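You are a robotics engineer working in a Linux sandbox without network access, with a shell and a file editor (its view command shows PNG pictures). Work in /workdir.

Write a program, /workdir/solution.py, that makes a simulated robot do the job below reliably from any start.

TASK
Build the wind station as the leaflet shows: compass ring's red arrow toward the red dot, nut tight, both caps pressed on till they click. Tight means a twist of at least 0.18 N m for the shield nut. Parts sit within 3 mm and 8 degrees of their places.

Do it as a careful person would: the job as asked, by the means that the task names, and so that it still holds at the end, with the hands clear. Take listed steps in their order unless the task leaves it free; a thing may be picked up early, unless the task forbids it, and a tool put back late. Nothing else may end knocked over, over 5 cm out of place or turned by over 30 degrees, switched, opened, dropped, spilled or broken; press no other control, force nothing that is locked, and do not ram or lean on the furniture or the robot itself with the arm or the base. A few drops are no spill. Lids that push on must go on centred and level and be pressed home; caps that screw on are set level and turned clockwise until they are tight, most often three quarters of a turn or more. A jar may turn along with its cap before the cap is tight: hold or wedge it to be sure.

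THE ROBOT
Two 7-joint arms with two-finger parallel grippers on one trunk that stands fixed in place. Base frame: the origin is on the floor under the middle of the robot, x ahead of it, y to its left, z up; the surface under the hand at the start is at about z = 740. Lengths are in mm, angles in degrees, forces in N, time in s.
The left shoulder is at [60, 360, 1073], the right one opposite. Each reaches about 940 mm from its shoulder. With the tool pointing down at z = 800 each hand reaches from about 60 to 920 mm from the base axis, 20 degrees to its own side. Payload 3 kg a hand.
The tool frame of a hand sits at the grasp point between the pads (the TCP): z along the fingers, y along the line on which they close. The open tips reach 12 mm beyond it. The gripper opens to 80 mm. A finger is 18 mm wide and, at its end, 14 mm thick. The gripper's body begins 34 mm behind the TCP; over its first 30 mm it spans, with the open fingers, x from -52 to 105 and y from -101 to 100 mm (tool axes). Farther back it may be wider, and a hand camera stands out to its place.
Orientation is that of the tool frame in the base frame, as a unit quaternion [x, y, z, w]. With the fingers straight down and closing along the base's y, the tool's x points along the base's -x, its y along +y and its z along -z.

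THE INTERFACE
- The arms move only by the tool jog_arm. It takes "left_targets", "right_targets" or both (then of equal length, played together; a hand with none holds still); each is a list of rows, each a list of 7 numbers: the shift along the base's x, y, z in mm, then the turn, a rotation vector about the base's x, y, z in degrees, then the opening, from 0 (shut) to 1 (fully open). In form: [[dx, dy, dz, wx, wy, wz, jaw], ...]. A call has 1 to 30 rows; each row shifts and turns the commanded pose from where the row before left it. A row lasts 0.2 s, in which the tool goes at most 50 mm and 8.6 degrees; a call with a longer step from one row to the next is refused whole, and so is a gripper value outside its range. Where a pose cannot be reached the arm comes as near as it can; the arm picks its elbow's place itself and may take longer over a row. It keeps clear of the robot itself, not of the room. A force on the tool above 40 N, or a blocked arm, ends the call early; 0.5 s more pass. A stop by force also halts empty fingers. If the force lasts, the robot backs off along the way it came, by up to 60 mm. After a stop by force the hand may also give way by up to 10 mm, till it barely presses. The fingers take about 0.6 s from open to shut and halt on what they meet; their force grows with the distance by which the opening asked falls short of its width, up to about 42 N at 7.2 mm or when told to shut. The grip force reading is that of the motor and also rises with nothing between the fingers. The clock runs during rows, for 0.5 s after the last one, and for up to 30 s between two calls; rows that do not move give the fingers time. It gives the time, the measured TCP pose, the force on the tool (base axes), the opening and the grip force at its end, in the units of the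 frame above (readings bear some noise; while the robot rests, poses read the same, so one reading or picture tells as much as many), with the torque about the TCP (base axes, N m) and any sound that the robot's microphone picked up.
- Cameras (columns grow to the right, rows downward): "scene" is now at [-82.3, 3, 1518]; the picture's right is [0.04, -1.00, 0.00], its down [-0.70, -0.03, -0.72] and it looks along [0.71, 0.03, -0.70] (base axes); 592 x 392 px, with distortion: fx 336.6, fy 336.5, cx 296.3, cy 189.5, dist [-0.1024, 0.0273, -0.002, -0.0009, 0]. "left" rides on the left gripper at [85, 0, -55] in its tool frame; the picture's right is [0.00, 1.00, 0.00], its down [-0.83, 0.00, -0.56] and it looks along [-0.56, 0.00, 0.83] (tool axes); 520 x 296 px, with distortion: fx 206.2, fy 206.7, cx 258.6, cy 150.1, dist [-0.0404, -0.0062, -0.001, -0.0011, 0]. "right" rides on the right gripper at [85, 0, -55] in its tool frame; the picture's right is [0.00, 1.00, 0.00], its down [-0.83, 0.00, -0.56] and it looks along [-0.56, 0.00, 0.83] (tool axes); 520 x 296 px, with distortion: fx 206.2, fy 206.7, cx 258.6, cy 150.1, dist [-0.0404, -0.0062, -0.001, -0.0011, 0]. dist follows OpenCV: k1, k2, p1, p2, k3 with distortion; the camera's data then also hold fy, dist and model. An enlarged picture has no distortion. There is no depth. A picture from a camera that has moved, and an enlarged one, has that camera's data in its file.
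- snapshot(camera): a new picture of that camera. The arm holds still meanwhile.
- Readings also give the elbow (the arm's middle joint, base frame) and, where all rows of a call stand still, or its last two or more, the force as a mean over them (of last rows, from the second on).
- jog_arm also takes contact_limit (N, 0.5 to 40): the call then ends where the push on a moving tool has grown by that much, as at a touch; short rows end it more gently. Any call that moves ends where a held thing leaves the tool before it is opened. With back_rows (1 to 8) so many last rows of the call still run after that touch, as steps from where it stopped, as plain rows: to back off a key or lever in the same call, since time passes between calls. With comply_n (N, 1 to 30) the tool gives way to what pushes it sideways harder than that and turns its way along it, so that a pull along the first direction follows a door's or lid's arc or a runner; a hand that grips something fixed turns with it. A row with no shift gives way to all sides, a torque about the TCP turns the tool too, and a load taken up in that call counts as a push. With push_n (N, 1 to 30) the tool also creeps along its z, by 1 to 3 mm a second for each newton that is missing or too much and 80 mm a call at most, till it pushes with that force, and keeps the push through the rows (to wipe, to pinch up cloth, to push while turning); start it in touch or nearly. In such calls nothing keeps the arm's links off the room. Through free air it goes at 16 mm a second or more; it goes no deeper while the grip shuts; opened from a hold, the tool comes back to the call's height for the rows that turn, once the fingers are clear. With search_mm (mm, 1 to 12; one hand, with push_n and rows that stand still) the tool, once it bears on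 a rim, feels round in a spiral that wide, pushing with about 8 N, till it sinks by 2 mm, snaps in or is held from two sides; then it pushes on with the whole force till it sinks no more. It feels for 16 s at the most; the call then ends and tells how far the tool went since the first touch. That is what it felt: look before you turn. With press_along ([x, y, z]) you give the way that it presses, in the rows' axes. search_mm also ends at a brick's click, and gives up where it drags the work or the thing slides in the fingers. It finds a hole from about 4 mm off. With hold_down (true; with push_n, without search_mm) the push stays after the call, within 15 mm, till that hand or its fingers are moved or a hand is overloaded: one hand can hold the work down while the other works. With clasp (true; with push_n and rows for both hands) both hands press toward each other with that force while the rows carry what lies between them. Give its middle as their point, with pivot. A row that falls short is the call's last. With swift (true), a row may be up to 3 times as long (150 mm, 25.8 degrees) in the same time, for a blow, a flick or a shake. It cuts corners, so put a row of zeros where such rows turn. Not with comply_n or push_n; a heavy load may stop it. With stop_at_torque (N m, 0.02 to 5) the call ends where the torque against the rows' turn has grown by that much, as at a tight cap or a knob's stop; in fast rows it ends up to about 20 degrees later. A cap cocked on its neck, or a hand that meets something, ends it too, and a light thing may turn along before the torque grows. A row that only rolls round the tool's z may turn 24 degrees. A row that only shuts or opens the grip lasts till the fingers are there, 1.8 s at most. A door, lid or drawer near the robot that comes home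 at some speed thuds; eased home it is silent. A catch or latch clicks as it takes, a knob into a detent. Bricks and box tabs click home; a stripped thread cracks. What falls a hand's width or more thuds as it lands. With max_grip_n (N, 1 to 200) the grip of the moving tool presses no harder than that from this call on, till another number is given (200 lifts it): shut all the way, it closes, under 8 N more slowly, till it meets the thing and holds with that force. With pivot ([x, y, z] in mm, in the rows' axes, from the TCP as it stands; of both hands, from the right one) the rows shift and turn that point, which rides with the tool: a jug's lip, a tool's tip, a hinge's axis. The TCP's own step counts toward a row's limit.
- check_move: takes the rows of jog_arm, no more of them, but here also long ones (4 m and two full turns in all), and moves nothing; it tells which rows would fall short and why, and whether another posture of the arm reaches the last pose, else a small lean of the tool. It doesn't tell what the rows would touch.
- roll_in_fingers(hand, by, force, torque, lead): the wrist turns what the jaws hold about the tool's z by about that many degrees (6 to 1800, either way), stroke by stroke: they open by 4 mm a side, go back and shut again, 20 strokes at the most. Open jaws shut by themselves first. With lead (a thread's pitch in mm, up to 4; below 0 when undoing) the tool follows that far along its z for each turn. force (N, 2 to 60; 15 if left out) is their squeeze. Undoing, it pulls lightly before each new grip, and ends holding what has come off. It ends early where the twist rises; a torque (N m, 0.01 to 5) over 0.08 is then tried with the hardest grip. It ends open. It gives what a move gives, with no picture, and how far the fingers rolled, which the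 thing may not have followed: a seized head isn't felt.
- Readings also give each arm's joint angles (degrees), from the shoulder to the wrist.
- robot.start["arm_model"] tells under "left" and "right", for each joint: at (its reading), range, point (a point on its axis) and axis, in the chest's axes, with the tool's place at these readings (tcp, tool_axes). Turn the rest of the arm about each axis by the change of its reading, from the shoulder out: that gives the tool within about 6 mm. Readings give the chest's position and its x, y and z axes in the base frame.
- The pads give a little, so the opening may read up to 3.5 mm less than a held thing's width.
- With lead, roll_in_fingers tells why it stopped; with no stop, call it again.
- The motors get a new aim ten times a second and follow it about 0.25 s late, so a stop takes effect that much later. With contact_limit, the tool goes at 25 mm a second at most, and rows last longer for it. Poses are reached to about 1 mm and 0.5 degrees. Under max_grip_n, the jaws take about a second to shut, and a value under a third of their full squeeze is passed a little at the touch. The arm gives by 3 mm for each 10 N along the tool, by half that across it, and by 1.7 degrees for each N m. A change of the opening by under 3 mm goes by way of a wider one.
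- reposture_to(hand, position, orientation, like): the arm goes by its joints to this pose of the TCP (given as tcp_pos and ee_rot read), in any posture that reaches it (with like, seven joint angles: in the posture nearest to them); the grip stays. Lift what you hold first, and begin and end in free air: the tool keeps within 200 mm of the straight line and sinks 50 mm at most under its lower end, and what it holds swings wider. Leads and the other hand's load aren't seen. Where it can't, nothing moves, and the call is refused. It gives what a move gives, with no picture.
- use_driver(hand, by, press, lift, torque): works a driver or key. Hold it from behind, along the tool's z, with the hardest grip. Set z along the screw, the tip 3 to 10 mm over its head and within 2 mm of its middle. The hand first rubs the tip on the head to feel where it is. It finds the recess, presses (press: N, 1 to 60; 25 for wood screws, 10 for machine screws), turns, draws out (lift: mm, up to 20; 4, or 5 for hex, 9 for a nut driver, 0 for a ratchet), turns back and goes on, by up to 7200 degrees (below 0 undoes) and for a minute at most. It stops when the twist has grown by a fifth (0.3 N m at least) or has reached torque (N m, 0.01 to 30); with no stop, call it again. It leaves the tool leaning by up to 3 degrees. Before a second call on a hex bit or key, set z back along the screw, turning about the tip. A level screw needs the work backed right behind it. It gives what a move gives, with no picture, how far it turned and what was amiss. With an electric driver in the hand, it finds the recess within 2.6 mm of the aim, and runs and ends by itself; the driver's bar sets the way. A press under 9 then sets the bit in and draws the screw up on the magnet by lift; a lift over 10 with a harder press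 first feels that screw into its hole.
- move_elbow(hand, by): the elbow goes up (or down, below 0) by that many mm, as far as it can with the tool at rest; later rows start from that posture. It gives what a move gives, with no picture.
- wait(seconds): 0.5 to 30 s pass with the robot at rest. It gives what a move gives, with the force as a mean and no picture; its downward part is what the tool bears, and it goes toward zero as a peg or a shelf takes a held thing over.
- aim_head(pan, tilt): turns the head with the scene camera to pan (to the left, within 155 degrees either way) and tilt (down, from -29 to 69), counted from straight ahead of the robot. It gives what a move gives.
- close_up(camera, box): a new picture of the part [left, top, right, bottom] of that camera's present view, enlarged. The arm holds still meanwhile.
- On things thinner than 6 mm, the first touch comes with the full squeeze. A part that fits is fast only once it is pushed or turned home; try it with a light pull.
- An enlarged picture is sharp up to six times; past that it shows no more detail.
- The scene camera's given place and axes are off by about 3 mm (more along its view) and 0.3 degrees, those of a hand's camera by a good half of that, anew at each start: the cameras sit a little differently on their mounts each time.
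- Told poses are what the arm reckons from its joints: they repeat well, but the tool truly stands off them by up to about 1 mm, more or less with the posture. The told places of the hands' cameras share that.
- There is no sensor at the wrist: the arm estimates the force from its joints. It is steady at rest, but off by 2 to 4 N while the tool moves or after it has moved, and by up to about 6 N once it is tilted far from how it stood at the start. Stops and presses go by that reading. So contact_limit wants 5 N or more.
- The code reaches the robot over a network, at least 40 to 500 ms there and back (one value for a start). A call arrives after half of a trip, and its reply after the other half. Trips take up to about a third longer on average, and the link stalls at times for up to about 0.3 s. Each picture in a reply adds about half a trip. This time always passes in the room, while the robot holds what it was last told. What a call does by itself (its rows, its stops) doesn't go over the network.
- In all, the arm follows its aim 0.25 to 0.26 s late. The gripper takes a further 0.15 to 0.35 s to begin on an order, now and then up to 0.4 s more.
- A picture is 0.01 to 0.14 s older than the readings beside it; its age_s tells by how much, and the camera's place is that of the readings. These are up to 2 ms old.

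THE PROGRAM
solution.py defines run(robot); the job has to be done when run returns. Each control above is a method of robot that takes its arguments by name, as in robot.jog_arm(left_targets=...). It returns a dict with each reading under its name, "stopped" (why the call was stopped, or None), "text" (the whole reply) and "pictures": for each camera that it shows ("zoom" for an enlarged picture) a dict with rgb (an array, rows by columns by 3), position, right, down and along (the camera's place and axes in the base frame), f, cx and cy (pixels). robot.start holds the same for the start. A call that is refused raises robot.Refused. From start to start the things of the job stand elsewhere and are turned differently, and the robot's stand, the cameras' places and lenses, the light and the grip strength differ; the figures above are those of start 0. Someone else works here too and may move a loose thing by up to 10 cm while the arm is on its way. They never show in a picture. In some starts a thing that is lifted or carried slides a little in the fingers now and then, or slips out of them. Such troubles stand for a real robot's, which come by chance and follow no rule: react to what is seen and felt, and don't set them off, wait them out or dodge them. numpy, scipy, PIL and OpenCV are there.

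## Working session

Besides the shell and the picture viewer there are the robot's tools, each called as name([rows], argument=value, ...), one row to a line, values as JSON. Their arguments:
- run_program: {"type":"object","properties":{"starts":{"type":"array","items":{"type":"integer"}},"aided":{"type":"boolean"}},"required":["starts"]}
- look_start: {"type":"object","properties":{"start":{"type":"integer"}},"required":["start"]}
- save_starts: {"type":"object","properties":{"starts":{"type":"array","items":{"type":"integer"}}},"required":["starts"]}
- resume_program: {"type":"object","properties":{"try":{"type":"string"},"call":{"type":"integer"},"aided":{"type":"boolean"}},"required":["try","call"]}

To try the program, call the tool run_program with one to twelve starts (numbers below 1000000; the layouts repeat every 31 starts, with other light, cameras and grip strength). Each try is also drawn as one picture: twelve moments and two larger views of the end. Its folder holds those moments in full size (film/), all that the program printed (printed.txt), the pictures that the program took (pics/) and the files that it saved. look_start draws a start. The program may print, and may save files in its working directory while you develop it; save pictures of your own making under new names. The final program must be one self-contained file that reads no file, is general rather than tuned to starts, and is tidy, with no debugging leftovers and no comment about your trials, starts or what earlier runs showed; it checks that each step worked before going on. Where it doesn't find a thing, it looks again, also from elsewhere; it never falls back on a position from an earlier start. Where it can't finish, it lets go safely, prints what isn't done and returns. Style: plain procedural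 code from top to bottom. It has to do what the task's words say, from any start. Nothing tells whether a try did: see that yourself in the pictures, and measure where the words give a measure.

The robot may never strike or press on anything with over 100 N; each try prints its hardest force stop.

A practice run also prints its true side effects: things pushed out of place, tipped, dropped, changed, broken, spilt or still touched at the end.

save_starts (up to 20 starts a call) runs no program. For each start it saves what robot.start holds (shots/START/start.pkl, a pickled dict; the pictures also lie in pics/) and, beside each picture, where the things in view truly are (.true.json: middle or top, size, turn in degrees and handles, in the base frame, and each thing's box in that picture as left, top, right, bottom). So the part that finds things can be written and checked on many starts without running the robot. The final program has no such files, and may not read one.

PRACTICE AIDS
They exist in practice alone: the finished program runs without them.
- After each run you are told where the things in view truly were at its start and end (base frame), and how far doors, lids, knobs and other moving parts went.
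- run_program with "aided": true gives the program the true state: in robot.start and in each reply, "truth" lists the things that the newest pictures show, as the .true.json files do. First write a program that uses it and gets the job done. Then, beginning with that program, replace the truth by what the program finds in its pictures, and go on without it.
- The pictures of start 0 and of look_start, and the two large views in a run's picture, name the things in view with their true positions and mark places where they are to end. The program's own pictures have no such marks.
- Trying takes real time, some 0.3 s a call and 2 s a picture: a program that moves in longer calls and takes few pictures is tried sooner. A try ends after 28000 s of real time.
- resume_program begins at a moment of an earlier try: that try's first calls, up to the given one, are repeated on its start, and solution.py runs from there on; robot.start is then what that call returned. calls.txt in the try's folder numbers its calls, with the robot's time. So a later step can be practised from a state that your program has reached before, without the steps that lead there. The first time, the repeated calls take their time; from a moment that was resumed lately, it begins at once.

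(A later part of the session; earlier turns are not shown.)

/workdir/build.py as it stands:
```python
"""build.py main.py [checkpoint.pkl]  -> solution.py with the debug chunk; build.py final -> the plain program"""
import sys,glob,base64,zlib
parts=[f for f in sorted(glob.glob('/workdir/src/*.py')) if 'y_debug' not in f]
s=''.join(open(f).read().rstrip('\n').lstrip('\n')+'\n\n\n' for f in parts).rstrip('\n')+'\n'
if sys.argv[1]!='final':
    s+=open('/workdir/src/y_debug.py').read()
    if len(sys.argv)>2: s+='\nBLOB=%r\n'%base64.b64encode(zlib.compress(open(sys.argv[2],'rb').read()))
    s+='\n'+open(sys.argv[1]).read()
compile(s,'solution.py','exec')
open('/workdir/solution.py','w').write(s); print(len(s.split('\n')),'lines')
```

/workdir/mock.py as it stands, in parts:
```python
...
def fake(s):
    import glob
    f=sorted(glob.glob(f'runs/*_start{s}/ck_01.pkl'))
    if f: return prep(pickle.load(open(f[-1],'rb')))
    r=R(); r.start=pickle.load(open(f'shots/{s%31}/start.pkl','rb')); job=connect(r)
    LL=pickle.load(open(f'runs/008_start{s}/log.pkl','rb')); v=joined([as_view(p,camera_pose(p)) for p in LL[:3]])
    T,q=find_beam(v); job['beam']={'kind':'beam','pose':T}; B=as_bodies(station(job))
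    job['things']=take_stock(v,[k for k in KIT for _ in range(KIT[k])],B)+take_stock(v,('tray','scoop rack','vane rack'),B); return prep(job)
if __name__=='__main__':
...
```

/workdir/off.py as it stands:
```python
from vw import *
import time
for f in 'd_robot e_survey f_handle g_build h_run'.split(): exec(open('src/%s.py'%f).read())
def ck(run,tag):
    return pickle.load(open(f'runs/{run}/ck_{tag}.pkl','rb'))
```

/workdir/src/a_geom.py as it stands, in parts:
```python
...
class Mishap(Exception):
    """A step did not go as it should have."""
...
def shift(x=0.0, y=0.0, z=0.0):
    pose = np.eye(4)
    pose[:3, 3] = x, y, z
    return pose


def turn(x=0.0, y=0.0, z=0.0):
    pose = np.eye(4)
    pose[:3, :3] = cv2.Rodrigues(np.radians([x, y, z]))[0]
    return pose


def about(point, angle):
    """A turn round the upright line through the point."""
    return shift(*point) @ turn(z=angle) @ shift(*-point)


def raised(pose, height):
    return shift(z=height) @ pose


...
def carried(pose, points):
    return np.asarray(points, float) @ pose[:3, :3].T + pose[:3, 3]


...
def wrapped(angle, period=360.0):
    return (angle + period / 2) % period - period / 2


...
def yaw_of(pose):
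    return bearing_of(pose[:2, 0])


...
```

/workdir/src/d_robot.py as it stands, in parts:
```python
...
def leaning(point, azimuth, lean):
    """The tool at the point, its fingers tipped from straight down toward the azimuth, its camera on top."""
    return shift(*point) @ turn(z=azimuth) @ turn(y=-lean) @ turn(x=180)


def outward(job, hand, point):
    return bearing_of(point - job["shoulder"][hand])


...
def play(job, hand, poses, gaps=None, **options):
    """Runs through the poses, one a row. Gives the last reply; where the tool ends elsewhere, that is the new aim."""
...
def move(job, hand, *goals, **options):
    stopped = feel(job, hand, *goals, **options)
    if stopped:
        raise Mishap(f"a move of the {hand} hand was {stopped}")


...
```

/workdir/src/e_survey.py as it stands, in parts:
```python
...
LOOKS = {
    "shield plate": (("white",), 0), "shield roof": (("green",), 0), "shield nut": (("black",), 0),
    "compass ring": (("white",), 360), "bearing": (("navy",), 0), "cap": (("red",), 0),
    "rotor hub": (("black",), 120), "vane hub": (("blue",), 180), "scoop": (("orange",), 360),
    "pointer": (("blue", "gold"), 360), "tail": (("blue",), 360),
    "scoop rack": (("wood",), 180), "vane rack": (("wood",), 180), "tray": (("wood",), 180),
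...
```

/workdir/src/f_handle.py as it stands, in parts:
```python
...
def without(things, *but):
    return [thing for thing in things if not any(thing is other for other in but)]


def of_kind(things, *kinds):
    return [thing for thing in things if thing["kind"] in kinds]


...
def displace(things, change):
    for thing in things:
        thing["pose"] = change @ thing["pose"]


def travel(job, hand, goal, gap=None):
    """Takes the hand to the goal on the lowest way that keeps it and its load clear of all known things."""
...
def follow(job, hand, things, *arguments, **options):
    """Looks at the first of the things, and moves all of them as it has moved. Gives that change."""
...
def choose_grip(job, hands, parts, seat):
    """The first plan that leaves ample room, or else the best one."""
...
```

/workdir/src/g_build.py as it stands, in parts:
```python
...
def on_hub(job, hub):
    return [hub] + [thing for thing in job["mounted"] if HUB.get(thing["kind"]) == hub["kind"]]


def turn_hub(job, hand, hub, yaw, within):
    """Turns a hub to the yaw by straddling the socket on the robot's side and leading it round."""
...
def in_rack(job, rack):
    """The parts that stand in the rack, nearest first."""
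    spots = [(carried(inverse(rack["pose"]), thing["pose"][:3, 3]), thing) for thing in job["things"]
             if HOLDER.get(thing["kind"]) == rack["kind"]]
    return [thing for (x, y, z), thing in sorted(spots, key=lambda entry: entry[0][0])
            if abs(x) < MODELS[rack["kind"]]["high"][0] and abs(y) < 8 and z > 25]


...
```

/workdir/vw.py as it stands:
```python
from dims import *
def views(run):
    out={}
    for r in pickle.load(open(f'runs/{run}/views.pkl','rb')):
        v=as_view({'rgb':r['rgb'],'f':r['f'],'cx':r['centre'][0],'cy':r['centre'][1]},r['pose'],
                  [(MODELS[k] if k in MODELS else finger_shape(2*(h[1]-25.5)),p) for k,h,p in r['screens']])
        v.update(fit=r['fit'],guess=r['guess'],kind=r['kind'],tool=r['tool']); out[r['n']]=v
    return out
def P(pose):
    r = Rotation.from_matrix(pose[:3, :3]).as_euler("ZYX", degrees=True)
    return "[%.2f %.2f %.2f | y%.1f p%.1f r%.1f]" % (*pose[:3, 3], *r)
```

```bash
cd /workdir && cat src/f_handle.py
```

```text
# ---------------------------------------------------------------- what is where

def without(things, *but):
    return [thing for thing in things if not any(thing is other for other in but)]


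def of_kind(things, *kinds):
    return [thing for thing in things if thing["kind"] in kinds]


def station(job):
    return [job["beam"]] + job["mounted"]


def as_bodies(things, change=np.eye(4)):
    return [(MODELS[thing["kind"]], change @ thing["pose"]) for thing in things]


def obstacles(job, *but):
    return as_bodies(without(station(job) + job["things"], *but))


def hand_bodies(pose, gap):
    return [(HAND, pose), (finger_shape(round(gap)), pose)]


def load_bodies(job, pose):
    return [(MODELS[job["load"]["kind"]], pose @ job["load"]["held"])] if job["load"] else []


def displace(things, change):
    for thing in things:
        thing["pose"] = change @ thing["pose"]


def travel(job, hand, goal, gap=None):
    """Takes the hand to the goal on the lowest way that keeps it and its load clear of all known things."""
    park(job, OTHER[hand])
    start, bodies, opening = job["aim"][hand], obstacles(job), gap or job["now"][hand + "_width"]
    for level in range(55 if job["load"] else 95, 216, 20):
        first, last = at_level(start, TABLE + level), at_level(goal, TABLE + level)
        if all(clearance(hand_bodies(pose, opening) + load_bodies(job, pose), bodies) > 8
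               for pose in way_to(job, hand, first, last, 15)):
            break
    move(job, hand, first, last, goal, gap=gap)


def look_at(job, hand, thing, span, spread, turns=(0,), heights=(0,), points=None):
    """Fits a thing anew to a close-up from the hand. Gives its pose and the share of its edges that were found."""
    model = MODELS[thing["kind"]]
    points = carried(thing["pose"], model["corners"] if points is None else points)
    view = close_up(job, hand, points, span + 2)
    view["screens"] += load_bodies(job, view["tool"]) + [
        (other, raised(pose, -1.2)) for other, pose in obstacles(job, thing)
        if length(pose[:3, 3] - points.mean(0)) < other["radius"] + 110]
    poses = [nudged(thing["pose"], [0, 0, height, 0, 0, angle]) for angle in turns for height in heights]
    return search(model, poses, view, span, spread)


def follow(job, hand, things, *arguments, **options):
    """Looks at the first of the things, and moves all of them as it has moved. Gives that change."""
    pose, support = look_at(job, hand, things[0], *arguments, **options)
    if support < 0.33:
        raise Mishap(f"the {things[0]['kind']} is not where it was")
    change = pose @ inverse(things[0]["pose"])
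    displace(things, change)
    return change


def measure_beam(job):
    """Fits the beam to two views of the right hand's camera, and sets the head camera right by it."""
    beam, views = job["beam"]["pose"], []
    for post in (POST_X, 0):
        spot = carried(beam, [post, -75, 165])
        travel(job, "right", leaning(spot, outward(job, "right", spot), 35), FULL_GAP)
        views.append(close_up(job, "right", carried(beam, block(post - 40, post + 40, 45, 24, 70)), 12))
        views[-1]["screens"] += as_bodies(job["mounted"])
    pose, _ = search(MODELS["beam"], [beam], views[0], 18, (9, 9, 0, 0, 0, 1))
    pose, support = refine(MODELS["beam"], pose, views, (3, 3, 1, 0, 0, 1), 2.0)
    if support < 0.33:
        raise Mishap("the hand's camera does not find the base")
    displace(station(job), pose @ inverse(beam))
    error = shift(*(pose - beam)[:2, 3])
    displace(job["things"], error)
    job["fix"]["scene"] = inverse(job["mount"]["scene"]) @ error @ job["mount"]["scene"] @ job["fix"]["scene"]
    job["beam"]["measured"] = True


def survey(job):
    """Parks the arms, and finds the beam and all that is not mounted yet with the head camera."""
    for hand in SIDE:
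        park(job, hand)
    view = joined([close_up(job, "scene", [[x, y, TABLE]], 140) for x in (670, 920) for y in (350, -30, -410)])
    pose, support = None, 0
    if job["beam"]:
        pose, support = search(MODELS["beam"], [job["beam"]["pose"]], dict(view, screens=as_bodies(job["mounted"])),
                               4, (4, 4, 0, 0, 0, 0))
    if support < 0.35:
        pose, support = find_beam(view)
        if support < 0.25:
            raise Mishap("the base is not in sight")
        if job["beam"]:
            displace(job["mounted"], pose @ inverse(job["beam"]["pose"]))
        job["beam"] = {"kind": "beam", "pose": pose, "measured": False}
    known = as_bodies(station(job))
    wanted = [kind for kind in KIT for _ in range(KIT[kind] - len(of_kind(job["mounted"], kind)))]
    holders = take_stock(view, ["scoop rack", "tray"], known)
    holders += take_stock(view, ["vane rack"], known + as_bodies(holders))
    for holder in holders:
        holder["pose"] = holder["pose"] @ turn(z=180 * (abs(yaw_of(holder["pose"])) > 90))
    job["things"] = take_stock(view, wanted, known) + holders
    if not job["beam"]["measured"]:
        measure_beam(job)


# ---------------------------------------------------------------- picking and placing

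PINCH = np.array([-5.5, 0.0, 8.8])
ANY = range(0, 360, 15)
# The grips of each kind in order of choice: the point of it (x, z) that the fingertips pinch, its width there,
# the hand's leans in order of choice, and the turns about its axis at which it can be gripped.
BY_HEAD = [((-3, 5.8), 12.8, (21, 15, 27, 10, 32), [0])]
GRIPS = {
    "shield plate": [((0, 15.5), 19, (34, 40), ANY)], "shield roof": [((0, 15.5), 19, (28, 22, 36), ANY)],
    "shield nut": [((0, 9.5), 29.5, (30, 22, 38), ANY)], "compass ring": [((0, 5.8), 58, (35, 31), ANY)],
    "bearing": [((0, 4.8), 22, (22, 14, 28), ANY)], "cap": [((0, 6.5), 21, (18, 24, 12), ANY)],
    "rotor hub": [((-SOCKET_X - 3.5, 6.5), 16.7, (15, 8, 22), [60, 180, 300]),
                  ((-SOCKET_X - 3.5, 11), 16.7, (15, 8, 2, 22, 30), [60, 180, 300]), ((0, 21.6), 18.7, (20, 14), ANY)],
    "vane hub": [((0, 15), 18.7, (20, 14, 28), [0, 180]), ((0, 21.6), 18.7, (20, 14), ANY)],
    "scoop": BY_HEAD, "pointer": BY_HEAD, "tail": BY_HEAD,
}


def grip_pose(point, angle, lean):
    """The tool in the frame of a part that it holds."""
    return turn(z=angle) @ leaning([point[0], 0, point[1]], 0, lean) @ shift(*-PINCH)


def seat_turns(kind):
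    """The turns about its axis at which a kind may sit in its place."""
    return [0] if LOOKS[kind][1] == 360 else ANY


def around(job, part):
    """What is in the way of a hand at the part. Its own holder counts as lower: the fingers are meant to come near."""
    return [(model, raised(pose, -7 * (model is MODELS.get(HOLDER.get(part["kind"])))))
            for model, pose in obstacles(job, part)]


def merit(job, hand, pose, gap, bodies):
    """How good a tool pose is to come down on, up to 8; below zero where it is out of reach or touches something."""
    margin = min(ease(job, hand, pose), ease(job, hand, raised(pose, 60)), 8)
    for height in (0, 15, 30):
        if margin > 0:
            margin = clearance(hand_bodies(raised(pose, height), gap), bodies, margin)
    return margin * (1 - abs(attitude(job, hand, pose)[2] - 5) / 1000)


def grip_plans(job, hand, part, seat):
    """For each grip and lean, the best turns at which to take the part and to put it on its seat."""
    bodies = around(job, part)
    for point, width, leans, turns in GRIPS[part["kind"]]:
        pairs = [(angle, (angle + step) % 360) for angle in turns for step in seat_turns(part["kind"])]
        for lean in leans:
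            picks = {angle: merit(job, hand, upright(part["pose"]) @ grip_pose(point, angle, lean), width + 14, bodies)
                     for angle in turns}
            places = {end: 3 * merit(job, hand, raised(seat, 4) @ grip_pose(point, end, lean), width + 8, bodies)
                      for end in {end for _, end in pairs}}
            angle, end = max(pairs, key=lambda pair: sorted([picks[pair[0]], places[pair[1]]]))
            yield {"merit": min(picks[angle], places[end]), "hand": hand, "part": part, "width": width,
                   "grip": grip_pose(point, angle, lean), "seat": seat @ turn(z=end - angle), "at seat": places[end]}


def choose_grip(job, hands, parts, seat):
    """The first plan that leaves ample room, or else the best one."""
    best = {"merit": -np.inf}
    for plan in (plan for hand in hands for part in parts for plan in grip_plans(job, hand, part, seat)):
        best = max(best, plan, key=lambda entry: entry["merit"])
        if best["merit"] > 5:
            break
    return best


def holds(job):
    load = job["load"]
    return -4 < job["now"][load["hand"] + "_width"] - load["width"] < 2


def pick(job, plan):
    hand, part, grip = plan["hand"], plan["part"], plan["grip"]
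    opening, period = plan["width"] + 14, LOOKS[part["kind"]][1]
    travel(job, hand, raised(upright(part["pose"]) @ grip, 50), FULL_GAP)
    follow(job, hand, [part], 10, (5, 5, 0.3, 0, 0, 5 * (period > 0)), range(-8, 9, 4) if period else (0,))
    goal = upright(part["pose"]) @ grip
    move(job, hand, goal, gap=opening, stride=5, contact_limit=9)
    settle(job, hand, goal, 0.9)
    set_gap(job, hand, 0)
    job["load"] = dict(part, hand=hand, width=plan["width"], held=inverse(tool_pose(job, hand)) @ part["pose"])
    if not holds(job):
        job["load"] = None
        raise Mishap(f"the fingers missed the {part['kind']}")
    job["things"] = without(job["things"], part)
    move(job, hand, raised(job["aim"][hand], 26), stride=7)


def check_load(job):
    """Finds from a close-up how the part sits between the fingers. Tells whether it has slid."""
    load = job["load"]
    model, hand, held = MODELS[load["kind"]], load["hand"], load["held"]
    view = in_tool_frame(close_up(job, hand, carried(tool_pose(job, hand) @ held, model["corners"]), 7))
    still, support = search(model, [held], view, 0.8, (0.6, 0.6, 0.4, 0.2, 0.7, 0.5))
    tipped = [nudged(held, [0, 0, 0, 0, angle, 0]) for angle in range(-36, 37, 6)]
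    slid, better = search(model, tipped, view, 10, (3, 0.6, 3, 0.3, 6, 0.5), (0, 2), 8)
    if not holds(job) or max(support, better) < 0.4:
        raise Mishap(f"the {load['kind']} does not sit in the fingers as it should")
    load["held"] = slid if better > support + 0.1 else still
    return better > support + 0.1


def best_seat(job, seat):
    """The seat turned to suit the way the load is held."""
    load, bodies = job["load"], obstacles(job)
    seats = [seat @ turn(z=angle) for angle in seat_turns(load["kind"])]
    merits = [merit(job, load["hand"], raised(option, 4) @ inverse(load["held"]), load["width"] + 8, bodies)
              for option in seats]
    if max(merits) < 0:
        raise Mishap(f"the {load['kind']} has slid too far in the fingers")
    return seats[np.argmax(merits)]


def line_up(job, seat, top, hub):
    """Carries the load to just over the top of its pin or socket. Gives the seat as the camera sees it."""
    hand = job["load"]["hand"]
    over = raised(seat @ inverse(job["load"]["held"]), top + 16)
    travel(job, hand, shift(*carried(turn(z=yaw_of(over)), [-20, -32, 12] if hub else [-48, 0, 0])) @ over)
    if hub:
        change = follow(job, hand, on_hub(job, hub), 3, (1, 1, 0, 0, 0, 5), range(-15, 16, 3))
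    else:
        post = carried(inverse(job["beam"]["pose"]), seat[:3, 3])[0]
        change = follow(job, hand, station(job), 8, (5, 5, 0, 0, 0, 0.3), points=block(post - 12, post + 12, 12, 70, 108))
    seat = change @ seat
    for _ in range(3):
        move(job, hand, raised(seat @ inverse(job["load"]["held"]), top + 13), stride=20)
        if not check_load(job):
            break
        seat = best_seat(job, seat)
    return seat


def lower(job, seat, entry):
    """Lets the load down onto its pin or into its socket, which it meets entry over the seat. Tells if it got there."""
    hand, goal = job["load"]["hand"], seat @ inverse(job["load"]["held"])
    if feel(job, hand, raised(goal, entry + 2.5), stride=5, contact_limit=9):
        return False
    settle(job, hand, raised(goal, entry + 2.5), 0.45)
    for _ in range(4):
        aim, height = job["aim"][hand], tool_pose(job, hand)[2, 3] - goal[2, 3]
        if height < 1.5:
            return True
        slow = np.clip(height - entry + 4, 0, height)
        depths = np.r_[np.arange(1.5, slow, 1.5), np.linspace(slow, height, int((height - slow) / 4) + 2), height]
        stopped = play(job, hand, [raised(aim, -depth) for depth in depths], contact_limit=8)["stopped"]
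        if stopped and tool_pose(job, hand)[2, 3] > goal[2, 3] + 3:
            press(job, hand, 6, search_mm=3.5)
    return tool_pose(job, hand)[2, 3] < goal[2, 3] + 3


def release(job):
    hand, width = job["load"]["hand"], job["load"]["width"]
    job["load"] = None
    move(job, hand, raised(job["aim"][hand], 22), gap=width + 9, stride=8)
    move(job, hand, raised(job["aim"][hand], 25), gap=FULL_GAP)


def is_seated(job, hand, part):
    """Checks by a close-up, and by another from farther back if need be, that a part sits where it should."""
    period = LOOKS[part["kind"]][1]
    for back in (0, 30):
        move(job, hand, job["aim"][hand] @ shift(-back, 0, -back))
        pose, support = look_at(job, hand, part, 3, (1, 1, 3, 1, 1, 5 * (period > 0)),
                                range(-12, 13, 4) if period else (0,), (-2, 0, 2, 5, 9))
        error = step_between(part["pose"], pose)
        if support > 0.4 and abs(error[2]) < 2.5 and length(error[3:5]) < 6:
            return True
    return False
```

```bash
cd /workdir && cat src/g_build.py src/h_run.py src/y_debug.py
```

```text
# ---------------------------------------------------------------- nut and caps

NUT_START, NUT_HOME = 109.0, 101.8


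def tighten(job, hand):
    """Turns the nut down stroke by stroke, till it sits on the roof and stops two strokes running."""
    nut, = of_kind(job["mounted"], "shield nut")
    point, stops = GRIPS["shield nut"][0][0], 0
    for stroke in range(70):
        axis = shift(*nut["pose"][:3, 3])
        arc = [axis @ grip_pose(point, outward(job, hand, axis[:3, 3]) - angle, 38) for angle in np.arange(-9, 10) * 8.2]
        arc = [pose for pose in arc if ease(job, hand, pose) > 2 and spare_reach(job, hand, pose) > 18]
        if stroke == 0:
            travel(job, hand, raised(arc[0], 35), FULL_GAP)
        if stroke % 5 == 0 or stops:
            change = follow(job, hand, [nut], 4, (2, 2, 2, 0, 0, 0))
            displace(without(station(job), nut), shift(*change[:2, 3]))
            arc = [change @ pose for pose in arc]
        if stops >= 2 and nut["pose"][2, 3] - job["beam"]["pose"][2, 3] < NUT_HOME + 1.5:
            break
        move(job, hand, arc[0], gap=38, stride=10)
        settle(job, hand, arc[0], 1.1)
        stopped = play(job, hand, [job["aim"][hand]] + arc[1:], [0] * len(arc), stop_at_torque=0.27)["stopped"]
        stops = stops + 1 if stopped else 0
        if stopped:
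            set_gap(job, hand, 38)
    else:
        raise Mishap("the nut does not come tight")
    try_twist(job, hand, arc[2], nut["pose"][:3, 3])
    move(job, hand, raised(job["aim"][hand], 35), gap=38, stride=15)


def try_twist(job, hand, start, axis):
    move(job, hand, start)
    settle(job, hand, start, 0.8)
    set_gap(job, hand, 0)
    call(job, "wait", seconds=0.5)
    for _ in range(6):
        move(job, hand, about(axis, -2.5) @ job["aim"][hand])
    call(job, "wait", seconds=0.5)
    set_gap(job, hand, 38)
    call(job, "wait", seconds=0.5)


def clicks_home(job, hand):
    """Presses the cap in the fingers down till it clicks; if nothing is heard, a light pull tells whether it is fast."""
    for force in (13, 18, 23):
        if not job["heard"]:
            press(job, hand, force)
    if job["heard"]:
        return True
    feel(job, hand, raised(job["aim"][hand], 2))
    return bool(feel(job, hand, raised(job["aim"][hand], 14), stride=2, contact_limit=7))


# ---------------------------------------------------------------- hubs and racks

HUB = {"scoop": "rotor hub", "pointer": "vane hub", "tail": "vane hub"}


def on_hub(job, hub):
    return [hub] + [thing for thing in job["mounted"] if HUB.get(thing["kind"]) == hub["kind"]]


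def turn_hub(job, hand, hub, yaw, within):
    """Turns a hub to the yaw by straddling the socket on the robot's side and leading it round."""
    period = LOOKS[hub["kind"]][1]
    for _ in range(6):
        axis, by = hub["pose"][:3, 3], wrapped(yaw - yaw_of(hub["pose"]))
        if abs(by) < within:
            return
        azimuth, best = outward(job, hand, axis), 180 - np.clip(by / 2, -30, 30)
        first = best + wrapped(yaw_of(hub["pose"]) - azimuth - best, period)
        last = np.clip(first + by, 85, 275)
        arc = [leaning(axis + carried(turn(z=azimuth + angle), [27, 0, 22]), azimuth, 14) @ turn(z=-angle)
               for angle in np.linspace(first, last, int(abs(last - first) / 7) + 2)]
        travel(job, hand, raised(arc[0], 32), 32)
        move(job, hand, arc[0], stride=5, contact_limit=9)
        play(job, hand, arc + arc[-1:] * 2, [19.5] * (len(arc) + 2))
        move(job, hand, raised(arc[-1], 65), gap=32, stride=15)
        displace(on_hub(job, hub), about(axis, last - first))
        follow(job, hand, on_hub(job, hub), 3, (2, 2, 0, 0, 0, 5), range(-period // 2, period // 2, 5))
    raise Mishap(f"the {hub['kind']} does not stay where it is turned")


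def free_socket(job, hand, hub):
    """The seat of an empty socket that faces away from the arm; the hub is turned if none does."""
    options = []
    for angle in range(0, 360, LOOKS[hub["kind"]][1]):
        socket = turn(z=angle) @ shift(SOCKET_X, 0, SOCKET_Z)
        seat = hub["pose"] @ socket
        if all(length(seat[:2, 3] - thing["pose"][:2, 3]) > 10 for thing in on_hub(job, hub)):
            options.append((wrapped(outward(job, hand, seat[:3, 3]) + 12 * SIDE[hand] - yaw_of(seat)), socket))
    by, socket = min(options, key=lambda option: abs(option[0]))
    turn_hub(job, hand, hub, yaw_of(hub["pose"]) + by, 22)
    return hub["pose"] @ socket


def in_rack(job, rack):
    """The parts that stand in the rack, nearest first."""
    spots = [(carried(inverse(rack["pose"]), thing["pose"][:3, 3]), thing) for thing in job["things"]
             if HOLDER.get(thing["kind"]) == rack["kind"]]
    return [thing for (x, y, z), thing in sorted(spots, key=lambda entry: entry[0][0])
            if abs(x) < MODELS[rack["kind"]]["high"][0] and abs(y) < 8 and z > 25]


def rack_grip(hand, rack, head, lean):
    """The tool in a rack's frame, one finger on its near end and one behind the head at x = head; and their gap."""
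    end = -MODELS[rack["kind"]]["high"][0]
    span, sine, cosine = head + 6.4 - end, np.sin(np.radians(lean)), np.cos(np.radians(lean))
    drop = (span * sine + 7) / cosine
    gap = span * cosine + drop * sine
    return leaning([end, 0, 41 - drop], 0, lean) @ shift(gap / 2, 0, -12) @ turn(z=-90 * SIDE[hand]), gap


def plan_slide(job, hand, rack, part, grips):
    """The least slide of a rack after which one of the grips reaches the part.

    Gives the tool in the rack's frame, its gap, and the rack's poses: aside of its home, aside of here, and at the end.
    """
    parts, start = in_rack(job, rack), rack["pose"]
    home = job["homes"].setdefault(rack["kind"], start)
    bodies = obstacles(job, rack, *parts)
    head, drawn = carried(inverse(start), parts[0]["pose"][:3, 3])[0], carried(inverse(start), home[:3, 3])[0]
    holds_on = [rack_grip(hand, rack, head, lean) for lean in (10, 15, 20, 25, 30, 34)]
    for aside, twist in ((0, 0), (12, 0), (12, 6), (24, 0), (24, 6), (24, 12), (30, 18), (0, -6), (-12, -12)):
        line = home @ shift(y=aside * SIDE[hand]) @ turn(z=-twist * SIDE[hand])
        usable = [(grip, gap) for grip, gap in holds_on
                  if gap < 66 and min(ease(job, hand, pose @ grip) for pose in (start, line @ shift(-drawn))) > 4]
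        for (grip, gap), step in itertools.product(usable[:1], (15, -15)):
            for way in np.arange(drawn, 320 if step > 0 else -30, step):
                change = line @ shift(-way) @ inverse(start)
                moving = as_bodies([rack] + parts, change) + hand_bodies(change @ start @ grip, gap + 12)
                nearest = carried(change @ start, MODELS[rack["kind"]]["corners"])[:, 0].min()
                if clearance(moving, bodies) < 6 or nearest < TABLE_FRONT - 20:
                    break
                if any(merit(job, hand, change @ upright(part["pose"]) @ tool, 27, bodies) > 6.5 for tool in grips):
                    return grip, gap, line @ shift(-drawn), change @ start
    raise Mishap(f"the {rack['kind']} cannot be slid into reach")


def come_to_rack(job, hand, rack, grip, gap):
    travel(job, hand, raised(rack["pose"] @ grip, 70), FULL_GAP)
    follow(job, hand, [rack] + in_rack(job, rack), 10, (5, 5, 0, 0, 0, 5), range(-8, 9, 2))
    move(job, hand, raised(rack["pose"] @ grip, 35), gap=gap + 12)
    move(job, hand, rack["pose"] @ grip, stride=5, contact_limit=9)


def leave_rack(job, hand, rack, gap, pose):
    group = [rack] + in_rack(job, rack)
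    displace(group, pose @ inverse(rack["pose"]))
    move(job, hand, raised(job["aim"][hand], 70), gap=gap + 12, stride=15)
    follow(job, hand, group, 18, (5, 5, 0, 0, 0, 5), range(-14, 15, 2))


def fetch_rack(job, hand, rack, part, seat):
    """Slides a rack to where the hand can take the part out of it."""
    grips = [plan["grip"] for plan in grip_plans(job, hand, part, seat) if plan["at seat"] > 7]
    grip, gap, beside, end = plan_slide(job, hand, rack, part, grips)
    come_to_rack(job, hand, rack, grip, gap)
    move(job, hand, beside @ grip, end @ grip, gap=gap - 3, stride=10)
    leave_rack(job, hand, rack, gap, end)


def return_rack(job, hand, kind):
    """Pushes an emptied rack back along its length to where it stood."""
    for rack in of_kind(job["things"], kind):
        way = carried(inverse(rack["pose"]), job["homes"].get(kind, rack["pose"])[:3, 3])[0]
        if way > 20:
            end, head = rack["pose"] @ shift(way), 30 - MODELS[kind]["high"][0]
            options = [rack_grip(hand, rack, head, lean) for lean in (10, 15, 20, 25, 30, 34)]
            grip, gap = max(options, key=lambda option: min(ease(job, hand, end @ option[0]), 6))
            come_to_rack(job, hand, rack, grip, gap)
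            move(job, hand, end @ grip, gap=gap, stride=10)
            leave_rack(job, hand, rack, gap, end)


def align_hub(job, hand, kind, yaw, period):
    """Turns a hub till an arm of the kind points along the beam as in the leaflet."""
    arm, hub = of_kind(job["mounted"], kind)[0], of_kind(job["mounted"], HUB[kind])[0]
    by = wrapped(yaw_of(job["beam"]["pose"]) + yaw - yaw_of(arm["pose"]), period)
    turn_hub(job, hand, hub, yaw_of(hub["pose"]) + by, 3)


# ---------------------------------------------------------------- the leaflet

# For each kind: the height of its seat over the table, and by how much it is higher when it meets its pin or socket.
SEATS = {"shield plate": (25, 86), "shield roof": (79, 32), "shield nut": (NUT_START, 7), "compass ring": (38, 28),
         "bearing": (66, 42), "rotor hub": (73, 35), "vane hub": (73, 35), "cap": (98, 10)}
PLATE_PITCH = 18.0


def seat_load(job, seat, entry, hub):
    """Brings the load home to its seat, lining it up anew if it jams. Gives the seat as it was last seen."""
    kind, hand = job["load"]["kind"], job["load"]["hand"]
    top, short = 70 if kind == "compass ring" else entry, 3 * (kind == "cap")
    for _ in range(3):
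        seat = line_up(job, seat, top, hub)
        job["heard"] = []
        if lower(job, raised(seat, short), entry - short) and (kind != "cap" or clicks_home(job, hand)):
            return seat
        move(job, hand, at_level(job["aim"][hand], (seat @ inverse(job["load"]["held"]))[2, 3] + top + 13), stride=6)
    raise Mishap(f"the {kind} does not go down to its seat")


def mount(job, hand, kind):
    """Takes a part of the kind and puts it in its place: on the middle rod, or on the post on the hand's side."""
    post, hub = 0 if kind.startswith("shield") else -POST_X * SIDE[hand], None
    parts = sorted(of_kind(job["things"], kind), key=lambda part: length(part["pose"][:3, 3] - job["shoulder"][hand]))
    if not parts:
        raise Mishap(f"no {kind} is in sight")
    if kind in HUB:
        hub, = of_kind(job["mounted"], HUB[kind])
        seat, entry, parts = free_socket(job, hand, hub), PEG, parts[-1:]
        for rack in of_kind(job["things"], HOLDER[kind]):
            if choose_grip(job, [hand], parts, seat)["merit"] < 3:
                fetch_rack(job, hand, rack, parts[0], seat)
    else:
        below = PLATE_PITCH * len(of_kind(job["mounted"], kind)) * (kind == "shield plate")
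        seat = job["beam"]["pose"] @ shift(post, 0, SEATS[kind][0] + below) @ turn(z=-90)
        entry = SEATS[kind][1] - below
    plan = choose_grip(job, [hand, OTHER[hand]], parts, seat)
    if plan["merit"] < 0.5:
        raise Mishap(f"no {kind} lies where a hand can grip it")
    pick(job, plan)
    part = {"kind": kind, "pose": seat_load(job, plan["seat"], entry, hub)}
    release(job)
    if not is_seated(job, plan["hand"], part):
        raise Mishap(f"the {kind} does not sit in its place")
    job["mounted"].append(part)
    if hub or kind in HUB.values():
        follow(job, plan["hand"], on_hub(job, hub or part), 3, (1, 1, 0, 0, 0, 5), range(-30, 31, 5))
# ---------------------------------------------------------------- the whole job

def put_back(job):
    """Sets the load down where it was taken from."""
    load = job["load"]
    hand = load["hand"]
    move(job, hand, at_level(job["aim"][hand], TABLE + 150), stride=8)
    travel(job, hand, raised(upright(load["pose"]) @ inverse(load["held"]), 28))
    lower(job, upright(load["pose"]), PEG)
    release(job)


def recover(job):
    """Lays down what is still held, gets the hands clear, and looks at everything anew."""
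    for hand in SIDE:
        job["aim"][hand] = tool_pose(job, hand)
    if job["load"] and holds(job):
        put_back(job)
    job["load"] = None
    for hand in SIDE:
        opening = min(job["now"][hand + "_width"] + 12, FULL_GAP)
        feel(job, hand, at_level(job["aim"][hand], HIGH), gap=opening, stride=15)
    survey(job)


def attempt(job, action, *arguments):
    for tries in range(4):
        try:
            if tries:
                recover(job)
            return action(job, *arguments)
        except (Mishap, job["robot"].Refused) as trouble:
            print("Trouble:", trouble)
    raise Mishap("too many troubles")


STEPS = (
    [(mount, "right", "shield plate")] * 3 + [(mount, "right", "shield roof"), (mount, "right", "shield nut")]
    + [(tighten, "right"), (mount, "right", "compass ring"), (mount, "right", "bearing"), (mount, "left", "bearing")]
    + [(mount, "left", "rotor hub"), (mount, "right", "vane hub"), (mount, "right", "cap"), (mount, "left", "cap")]
    + [(mount, "left", "scoop")] * 3 + [(return_rack, "left", "scoop rack"), (align_hub, "left", "scoop", 0, 120)]
    + [(mount, "right", "tail"), (mount, "right", "pointer"), (return_rack, "right", "vane rack")]
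    + [(align_hub, "right", "pointer", 180, 360)])


def run(robot):
    job = connect(robot)
    for hand in SIDE:
        calibrate(job, hand)
    survey(job)
    for step in STEPS:
        attempt(job, *step)
    for hand in SIDE:
        park(job, hand)


# ---------------------------------------------------------------- development only
import pickle, time, base64, zlib
from PIL import Image
DBG = {"n": 0, "depth": 0, "quiet": False, "job": None, "views": [], "calls": 0}


def P(pose):
    r = Rotation.from_matrix(pose[:3, :3]).as_euler("ZYX", degrees=True)
    return "[%.2f %.2f %.2f | y%.1f p%.1f r%.1f]" % (*pose[:3, 3], *r)


def name_of(model):
    return next((k for k, m in MODELS.items() if m is model), "other")


def overlay(model, pose, view, support, guess):
    im = np.ascontiguousarray(view["rgb"].clip(0, 255).astype(np.uint8))
    DBG["n"] += 1
    DBG["views"].append({"n": DBG["n"], "rgb": im.copy(), "pose": view["pose"], "f": view["f"], "centre": view["centre"],
                         "fit": pose, "guess": guess, "kind": name_of(model), "tool": view.get("tool"),
                         "screens": [(name_of(m), m["high"], p) for m, p in view["screens"]]})
    for u, v in outline(model, pose, view)[1].round().astype(int):
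        im[v, u] = (255, 0, 255); im[v, u + 1] = (255, 255, 0)
    cv2.putText(im, "%d %s %.2f" % (DBG["n"], name_of(model), support), (3, im.shape[0] - 6), 0, 0.5, (255, 255, 0), 1, cv2.LINE_AA)
    Image.fromarray(im).save("f%03d.jpg" % DBG["n"], quality=88)
    print("   FIT %d %s %.2f %s d=%s" % (DBG["n"], name_of(model), support, P(pose), step_between(guess, pose).round(1).tolist()), DBG.get("creep"))


def watched(inner, first):
    def outer(model, poses, view, *a, **k):
        DBG["depth"] += 1
        try:
            fit = inner(model, poses, view, *a, **k)
        finally:
            DBG["depth"] -= 1
        for v in view if isinstance(view, list) else [view]:
            if DBG["depth"] == 0 and "tint" not in v:
                overlay(model, fit[0], v, fit[1], first(poses))
        return fit
    return outer


search = watched(search, lambda poses: poses[len(poses) // 2])
refine = watched(refine, lambda pose: pose)
plain_call, plain_stock = call, take_stock


def call(job, control, **arguments):
    DBG["job"] = job
    before = dict(job["now"])
    reply = plain_call(job, control, **arguments)
    if control == "close_up":
        h = arguments["camera"]
        if h != "scene":
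            DBG["creep"] = (np.array(job["now"][h + "_tcp_pos"]) - before[h + "_tcp_pos"]).round(1).tolist() if h + "_tcp_pos" in reply else "none"
        if reply.get("truth"):
            DBG.setdefault("truth", []).append((job["now"]["clock"], DBG["n"] + 1, reply["truth"]))
        return reply
    hands = [h for h in SIDE if h + "_targets" in arguments or arguments.get("hand") == h] or [DBG.get("hand", "right")]
    DBG["hand"] = h = hands[0]
    n = job["now"]
    extra = {k: v for k, v in arguments.items() if "targets" not in k}
    print(" %6.1f %s %s %s F%s T%s w%.1f g%.0f q%s %s %s" % (n["clock"], h[0], control[:3], n[h + "_tcp_pos"], n[h + "_force"], n[h + "_wrist_torque"],
          n[h + "_width"], n[h + "_grip_force"], np.round(n[h + "_joint angles"]).astype(int).tolist(), extra or "", (reply["stopped"] or "")[:75]))
    for line in reply["text"].split("\n"):
        if line and not line.startswith(("left_", "right_", "chest", "head", "clock", "truth", "left joints", "right joints", "stopped in")):
            print("        >>", line[:260])
    return reply


def take_stock(view, *a, **k):
    things = plain_stock(view, *a, **k)
    im = np.ascontiguousarray(view["rgb"].clip(0, 255).astype(np.uint8))
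    for t in things:
        for u, v in outline(MODELS[t["kind"]], t["pose"], view)[1].round().astype(int):
            im[v, u] = (255, 0, 255); im[v, u + 1] = (255, 255, 0)
    DBG["n"] += 1
    Image.fromarray(im).save("s%03d.jpg" % DBG["n"], quality=88)
    print("   STOCK", DBG["n"], len(things), [(t["kind"], t["pose"][:2, 3].round().tolist(), round(float(t.get("score", 0)), 2)) for t in things])
    return things


def checkpoint(job, tag):
    state = {k: v for k, v in job.items() if k not in ("robot", "now")}
    pickle.dump(state, open("ck_%s.pkl" % tag, "wb"))
    if tag == "end":
        pickle.dump(DBG["views"], open("views.pkl", "wb"))
        pickle.dump(DBG.get("truth"), open("truth.pkl", "wb"))
    print("CHECKPOINT", tag, "clock", job["now"]["clock"])


def restored(robot, blob):
    job = pickle.loads(zlib.decompress(base64.b64decode(blob)))
    job.update(robot=robot, now=dict(robot.start))
    call(job, "wait", seconds=0.5)
    return job


plain_pick, plain_lower, plain_slide, plain_attempt, plain_run, plain_recover = pick, lower, plan_slide, attempt, run, recover
plain_print = print


def print(*a):
    if a and a[0] == "Trouble:":
        DBG.setdefault("troubles", []).append((DBG.get("step"), str(a[1])[:110]))
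    plain_print(*a)


def pick(job, plan):
    print("PLAN", plan["hand"], plan["part"]["kind"], round(plan["merit"], 1), P(plan["part"]["pose"] @ plan["grip"]), P(plan["seat"] @ plan["grip"]))
    return plain_pick(job, plan)


def lower(job, seat, entry):
    print("GOAL", P(seat @ inverse(job["load"]["held"])))
    try:
        return plain_lower(job, seat, entry)
    finally:
        print("PART", step_between(seat, tool_pose(job, job["load"]["hand"]) @ job["load"]["held"]).round(1).tolist())


def plan_slide(job, hand, rack, *a):
    r = plain_slide(job, hand, rack, *a)
    print("DRAG", P(rack["pose"]), P(r[2]), P(r[3]), round(180 - tilt_of(r[0])), round(r[1]))
    return r


def mark(job, tag):
    call(job, "wait", seconds=0.5)
    checkpoint(job, tag)


def attempt(job, action, *arguments):
    DBG["step"] = DBG.get("step", 0) + 1
    mark(job, "%02d" % DBG["step"])
    print("STEP", DBG["step"], action.__name__, [a for a in arguments if not isinstance(a, dict)])
    return plain_attempt(job, action, *arguments)


def recover(job, *a):
    mark(job, "t%d" % len(DBG.get("troubles", [])))
    return plain_recover(job, *a)


def guarded(inner, robot):
    try:
        inner(robot)
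    except Exception as error:
        import traceback
        print(traceback.format_exc())
        DBG.setdefault("troubles", []).append(("CRASH", repr(error)[:200]))
    mark(DBG["job"], "end")
    print("\n" * 1500, "TROUBLES", DBG.get("troubles"), "step", DBG.get("step"))


def run(robot):
    guarded(plain_run, robot)
```

```bash
cd /workdir && sed -i '1s/.*/exec(open("off.py").read())/' mock.py && timeout 550 python3 mock.py 0 1 3 5 7 10 35; nproc
```

```text
0 563 s cpu 5 plate r8/34; plate r8/34; plate r8/34;  roof r8/28; d nut r8/30;  ring r8/35; aring r8/22; aring l8/22; r hub l8/15; e hub r7/20; cap r8/18; cap l8/18; scoop (slide, [-29.0, -6.0, -0.0]) l7/15; scoop l7/21; scoop l7/21; tail (slide, [-151.0, 15.0, 6.0]) r7/15; inter (hand, tail, -1) (hand, tail, 0) r3/10; inter (hand, tail, 1) (hand, tail, -2) (hand, tail, -6) (hand, tail, -11) (hand, tail, -16) (hand, tail, -19) (hand, tail, -22) (hand, tail, -15) (hand, tail, -5)
1 535 s cpu 4 plate r8/34; plate r8/34; plate r8/34;  roof r8/28; d nut r8/30;  ring r7/35; aring r8/22; aring l8/22; r hub l8/15; e hub r8/20; cap r8/18; cap l8/18; scoop l7/21; scoop l7/21; scoop l7/21; tail (slide, [-39.0, -23.0, -0.0]) r8/21; inter (hand, tail, -1) (hand, tail, 0) r8/21; inter (hand, tail, 1) (hand, tail, -2) (hand, tail, -6) (hand, tail, -11) (hand, tail, -16) (hand, tail, -19) (hand, tail, -23) (hand, tail, -15)
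3 576 s cpu 5 plate r8/34; plate r8/34; plate r8/34;  roof r8/28; d nut r8/30;  ring r7/35; aring r7/22; aring l8/22; r hub l7/15; e hub r7/20; cap r8/18; cap l8/18; scoop (slide, [-75.0, -4.0, 0.0]) l7/21; scoop l7/21; scoop l7/21; tail (slide, [-74.0, 14.0, 0.0]) r7/10; inter (hand, tail, -1) (hand, tail, 0) (slide, [-118.0, 22.0, -0.0]) r5/15; inter (hand, tail, 1) (hand, tail, -2) (hand, tail, -6) (hand, tail, -11) (hand, tail, -16) (hand, tail, -19) (hand, tail, -22) (hand, tail, -15) (hand, tail, -5)
5 527 s cpu 5 plate r8/34; plate r8/34; plate r8/34;  roof r8/28; d nut r8/30;  ring r7/35; aring r8/22; aring l8/22; r hub l7/15; e hub r7/20; cap r8/18; cap l8/18; scoop l8/21; scoop l8/21; scoop l8/21; tail r4/32; inter (hand, tail, -1) (hand, tail, 0) r8/21; inter (hand, tail, 1) (hand, tail, -2) (hand, tail, -6) (hand, tail, -11) (hand, tail, -16) (hand, tail, -19) (hand, tail, -22) (hand, tail, -15) (hand, tail, -5)
2Traceback (most recent call last):
  File "/workdir/mock.py", line 53, in <module>
    try: action(job,*a)
         ~~~~~~^^^^^^^^
  File "<string>", line 218, in mount
  File "<string>", line 160, in fetch_rack
  File "/workdir/mock.py", line 33, in plan_slide
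    r=ps(job,hand,rack,*a); LOG.append(('slide',step_between(rack['pose'],r[3])[[0,1,5]].round().tolist())); return r
  File "<string>", line 125, in plan_slide
IndexError: list index out of range
```

```bash
cd /workdir && cat ed.py && python3 - <<'E'
from ed import *
import re
s=open('src/g_build.py').read()
a=s.index('def turn_hub'); b=s.index('def free_socket')
s=s[:a]+'''def turn_hub(job, hand, hub, yaw, within):
    """Turns a hub to the yaw by straddling the socket on the robot's side, or the tail's fin, and leading it round."""
    period = LOOKS[hub["kind"]][1]
    for _ in range(6):
        axis, by = hub["pose"][:3, 3], wrapped(yaw - yaw_of(hub["pose"]))
        if abs(by) < within:
            return
        azimuth, best = outward(job, hand, axis), 180 - np.clip(by / 2, -30, 30)
        first = best + wrapped(yaw_of(hub["pose"]) - azimuth - best, period)
        last = np.clip(first + by, 85, 275)
        by_fin = any(abs(wrapped(yaw_of(tail["pose"]) - azimuth - first)) < 45
                     for tail in of_kind(on_hub(job, hub), "tail"))
        spot, gap = ([82, 0, 57], 7) if by_fin else ([26, 0, 14], 19.5)
        arc = [leaning(axis + carried(turn(z=azimuth + angle), spot), azimuth, 14) @ turn(z=-angle) @ shift(z=-8)
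               for angle in np.linspace(first, last, int(abs(last - first) / 7) + 2)]
        travel(job, hand, raised(arc[0], 32), 32)
        move(job, hand, arc[0], stride=5, contact_limit=9)
        play(job, hand, arc + arc[-1:] * 2, [gap] * (len(arc) + 2))
        move(job, hand, raised(arc[-1], 65), gap=32, stride=15)
        displace(on_hub(job, hub), about(axis, last - first))
        follow(job, hand, on_hub(job, hub), 3, (2, 2, 0, 0, 0, 5), range(-period // 2, period // 2, 5))
    raise Mishap(f"the {hub['kind']} does not stay where it is turned")


'''+s[b:]
s=s.replace('''            if choose_grip(job, [hand], parts, seat)["merit"] < 3:
''','''            if not without(parts, *in_rack(job, rack)) and choose_grip(job, [hand], parts, seat)["merit"] < 3:
''')
open('src/g_build.py','w').write(s)
E
timeout 550 python3 mock.py 0 1 3 5 7 10 35; ls runs/008_start* -d
```

```text
import re
def sub(p,*pairs):
    p='/workdir/src/'+p; s=open(p).read()
    for a,b in zip(pairs[::2],pairs[1::2]):
        assert s.count(a)==1,(p,a,s.count(a)); s=s.replace(a,b)
    open(p,'w').write(s)
def put(name,text):
    """replaces the top-level function of this name, wherever it is"""
    import glob
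    for p in sorted(glob.glob('/workdir/src/[a-x]_*.py')):
        s=open(p).read(); m=re.search(r'^def %s\(.*?(?=^\n\n\S|\Z)'%name,s,re.S|re.M)
        if m:
            t=text.strip('\n')+'\n' if text.strip() else ''
            open(p,'w').write(re.sub(r'\n{4,}','\n\n\n',s[:m.start()]+t+s[m.end():])); return
    raise KeyError(name)
0 561 s cpu 5 plate r8/34; plate r8/34; plate r8/34;  roof r8/28; d nut r8/30;  ring r8/35; aring r8/22; aring l8/22; r hub l8/15; e hub r7/20; cap r8/18; cap l8/18; scoop (slide, [-29.0, -6.0, -0.0]) l7/15; scoop l7/21; scoop l7/21; tail (slide, [-151.0, 15.0, 6.0]) r7/15; inter r3/10
1 533 s cpu 4 plate r8/34; plate r8/34; plate r8/34;  roof r8/28; d nut r8/30;  ring r7/35; aring r8/22; aring l8/22; r hub l8/15; e hub r8/20; cap r8/18; cap l8/18; scoop l7/21; scoop l7/21; scoop l7/21; tail (slide, [-39.0, -23.0, -0.0]) r8/21; inter r8/21
3 575 s cpu 5 plate r8/34; plate r8/34; plate r8/34;  roof r8/28; d nut r8/30;  ring r7/35; aring r7/22; aring l8/22; r hub l7/15; e hub r7/20; cap r8/18; cap l8/18; scoop (slide, [-75.0, -4.0, 0.0]) l7/21; scoop l7/21; scoop l7/21; tail (slide, [-74.0, 14.0, 0.0]) r7/10; inter (slide, [-118.0, 22.0, -0.0]) r5/15
5 526 s cpu 4 plate r8/34; plate r8/34; plate r8/34;  roof r8/28; d nut r8/30;  ring r7/35; aring r8/22; aring l8/22; r hub l7/15; e hub r7/20; cap r8/18; cap l8/18; scoop l8/21; scoop l8/21; scoop l8/21; tail r4/32; inter r8/21
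runs/008_start1
runs/008_start10
runs/008_start3
runs/008_start35
runs/008_start5
runs/008_start7Traceback (most recent call last):
  File "/workdir/mock.py", line 53, in <module>
    try: action(job,*a)
         ~~~~~~^^^^^^^^
  File "<string>", line 184, in align_hub
IndexError: list index out of range
```

```bash
cd /workdir && sed -i 's/    if f: return prep/    if f and s!=7: return prep/' mock.py && sed -i "s/+take_stock(v,('tray','scoop rack','vane rack'),B); return/; H=take_stock(v,('tray','scoop rack'),B); job['things']+=H+take_stock(v,['vane rack'],B+as_bodies(H)); return/" mock.py && timeout 550 python3 mock.py 7 10 35; python3 build.py e0.py; cat st.sh lg.sh
```

```text
7 567 s cpu 5 plate r8/34; plate r8/34; plate r8/34;  roof r8/28; d nut r8/30;  ring r7/35; aring r7/22; aring l8/22; r hub l7/15; e hub r8/20; cap r8/18; cap l8/18; scoop (slide, [-173.0, -89.0, 0.0]) l7/21; scoop l7/21; scoop l7/21; tail (slide, [-90.0, 4.0, -0.0]) r7/21; inter r7/21
10 566 s cpu 5 plate r8/34; plate r8/34; plate r8/34;  roof r8/28; d nut r8/30;  ring r8/35; aring r8/22; aring l8/22; r hub l7/2; e hub r7/20; cap r8/18; cap l8/18; scoop (slide, [-30.0, -5.0, -0.0]) l7/15; scoop l7/21; scoop l7/21; tail (slide, [-45.0, -0.0, 0.0]) r5/15; inter r7/21
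35 562 s cpu 4 plate r8/34; plate r8/34; plate r8/34;  roof r8/28; d nut r8/30;  ring r7/35; aring r7/22; aring l8/22; r hub l6/8; e hub r7/20; cap r8/18; cap l8/18; scoop (slide, [-30.0, 5.0, 0.0]) l7/21; scoop l7/21; scoop l7/21; tail (slide, [-74.0, -15.0, 0.0]) r7/21; inter r7/21
1521 lines
#!/bin/bash
# st.sh run step [width] : the log of one step
awk -v s="$2" '/^STEP /{on=($2==s)} on' runs/$1/printed.txt | grep -av CHECKPOINT | sed "s/ q\[[^]]*\]//; s/ T\[[^]]*\]//; s/stopped in row \([0-9]*\) ([a-z]* hand): the force on the tool changed.*/STOP\1/; s/'//g; s/, /,/g; s/^ *//; s/ jog / /; s/contact_limit: /cl/" | cut -c1-${3:-150}
#!/bin/bash
# lg.sh dir pattern
grep -a "${2:-PLAN\|PART\|SEEN\|FIT\|contact\|push\|>>\|CHECK\|TURN\|DRAG\|GOAL\|Error}" runs/$1/printed.txt | sed "s/ q\[[^]]*\]//; s/ T\[[^]]*\]//; s/stopped in row \([0-9]*\) ([a-z]* hand): the force on the tool changed.*/STOP\1/; s/'//g; s/, /,/g; s/^ *//" | cut -c1-${3:-170}
```

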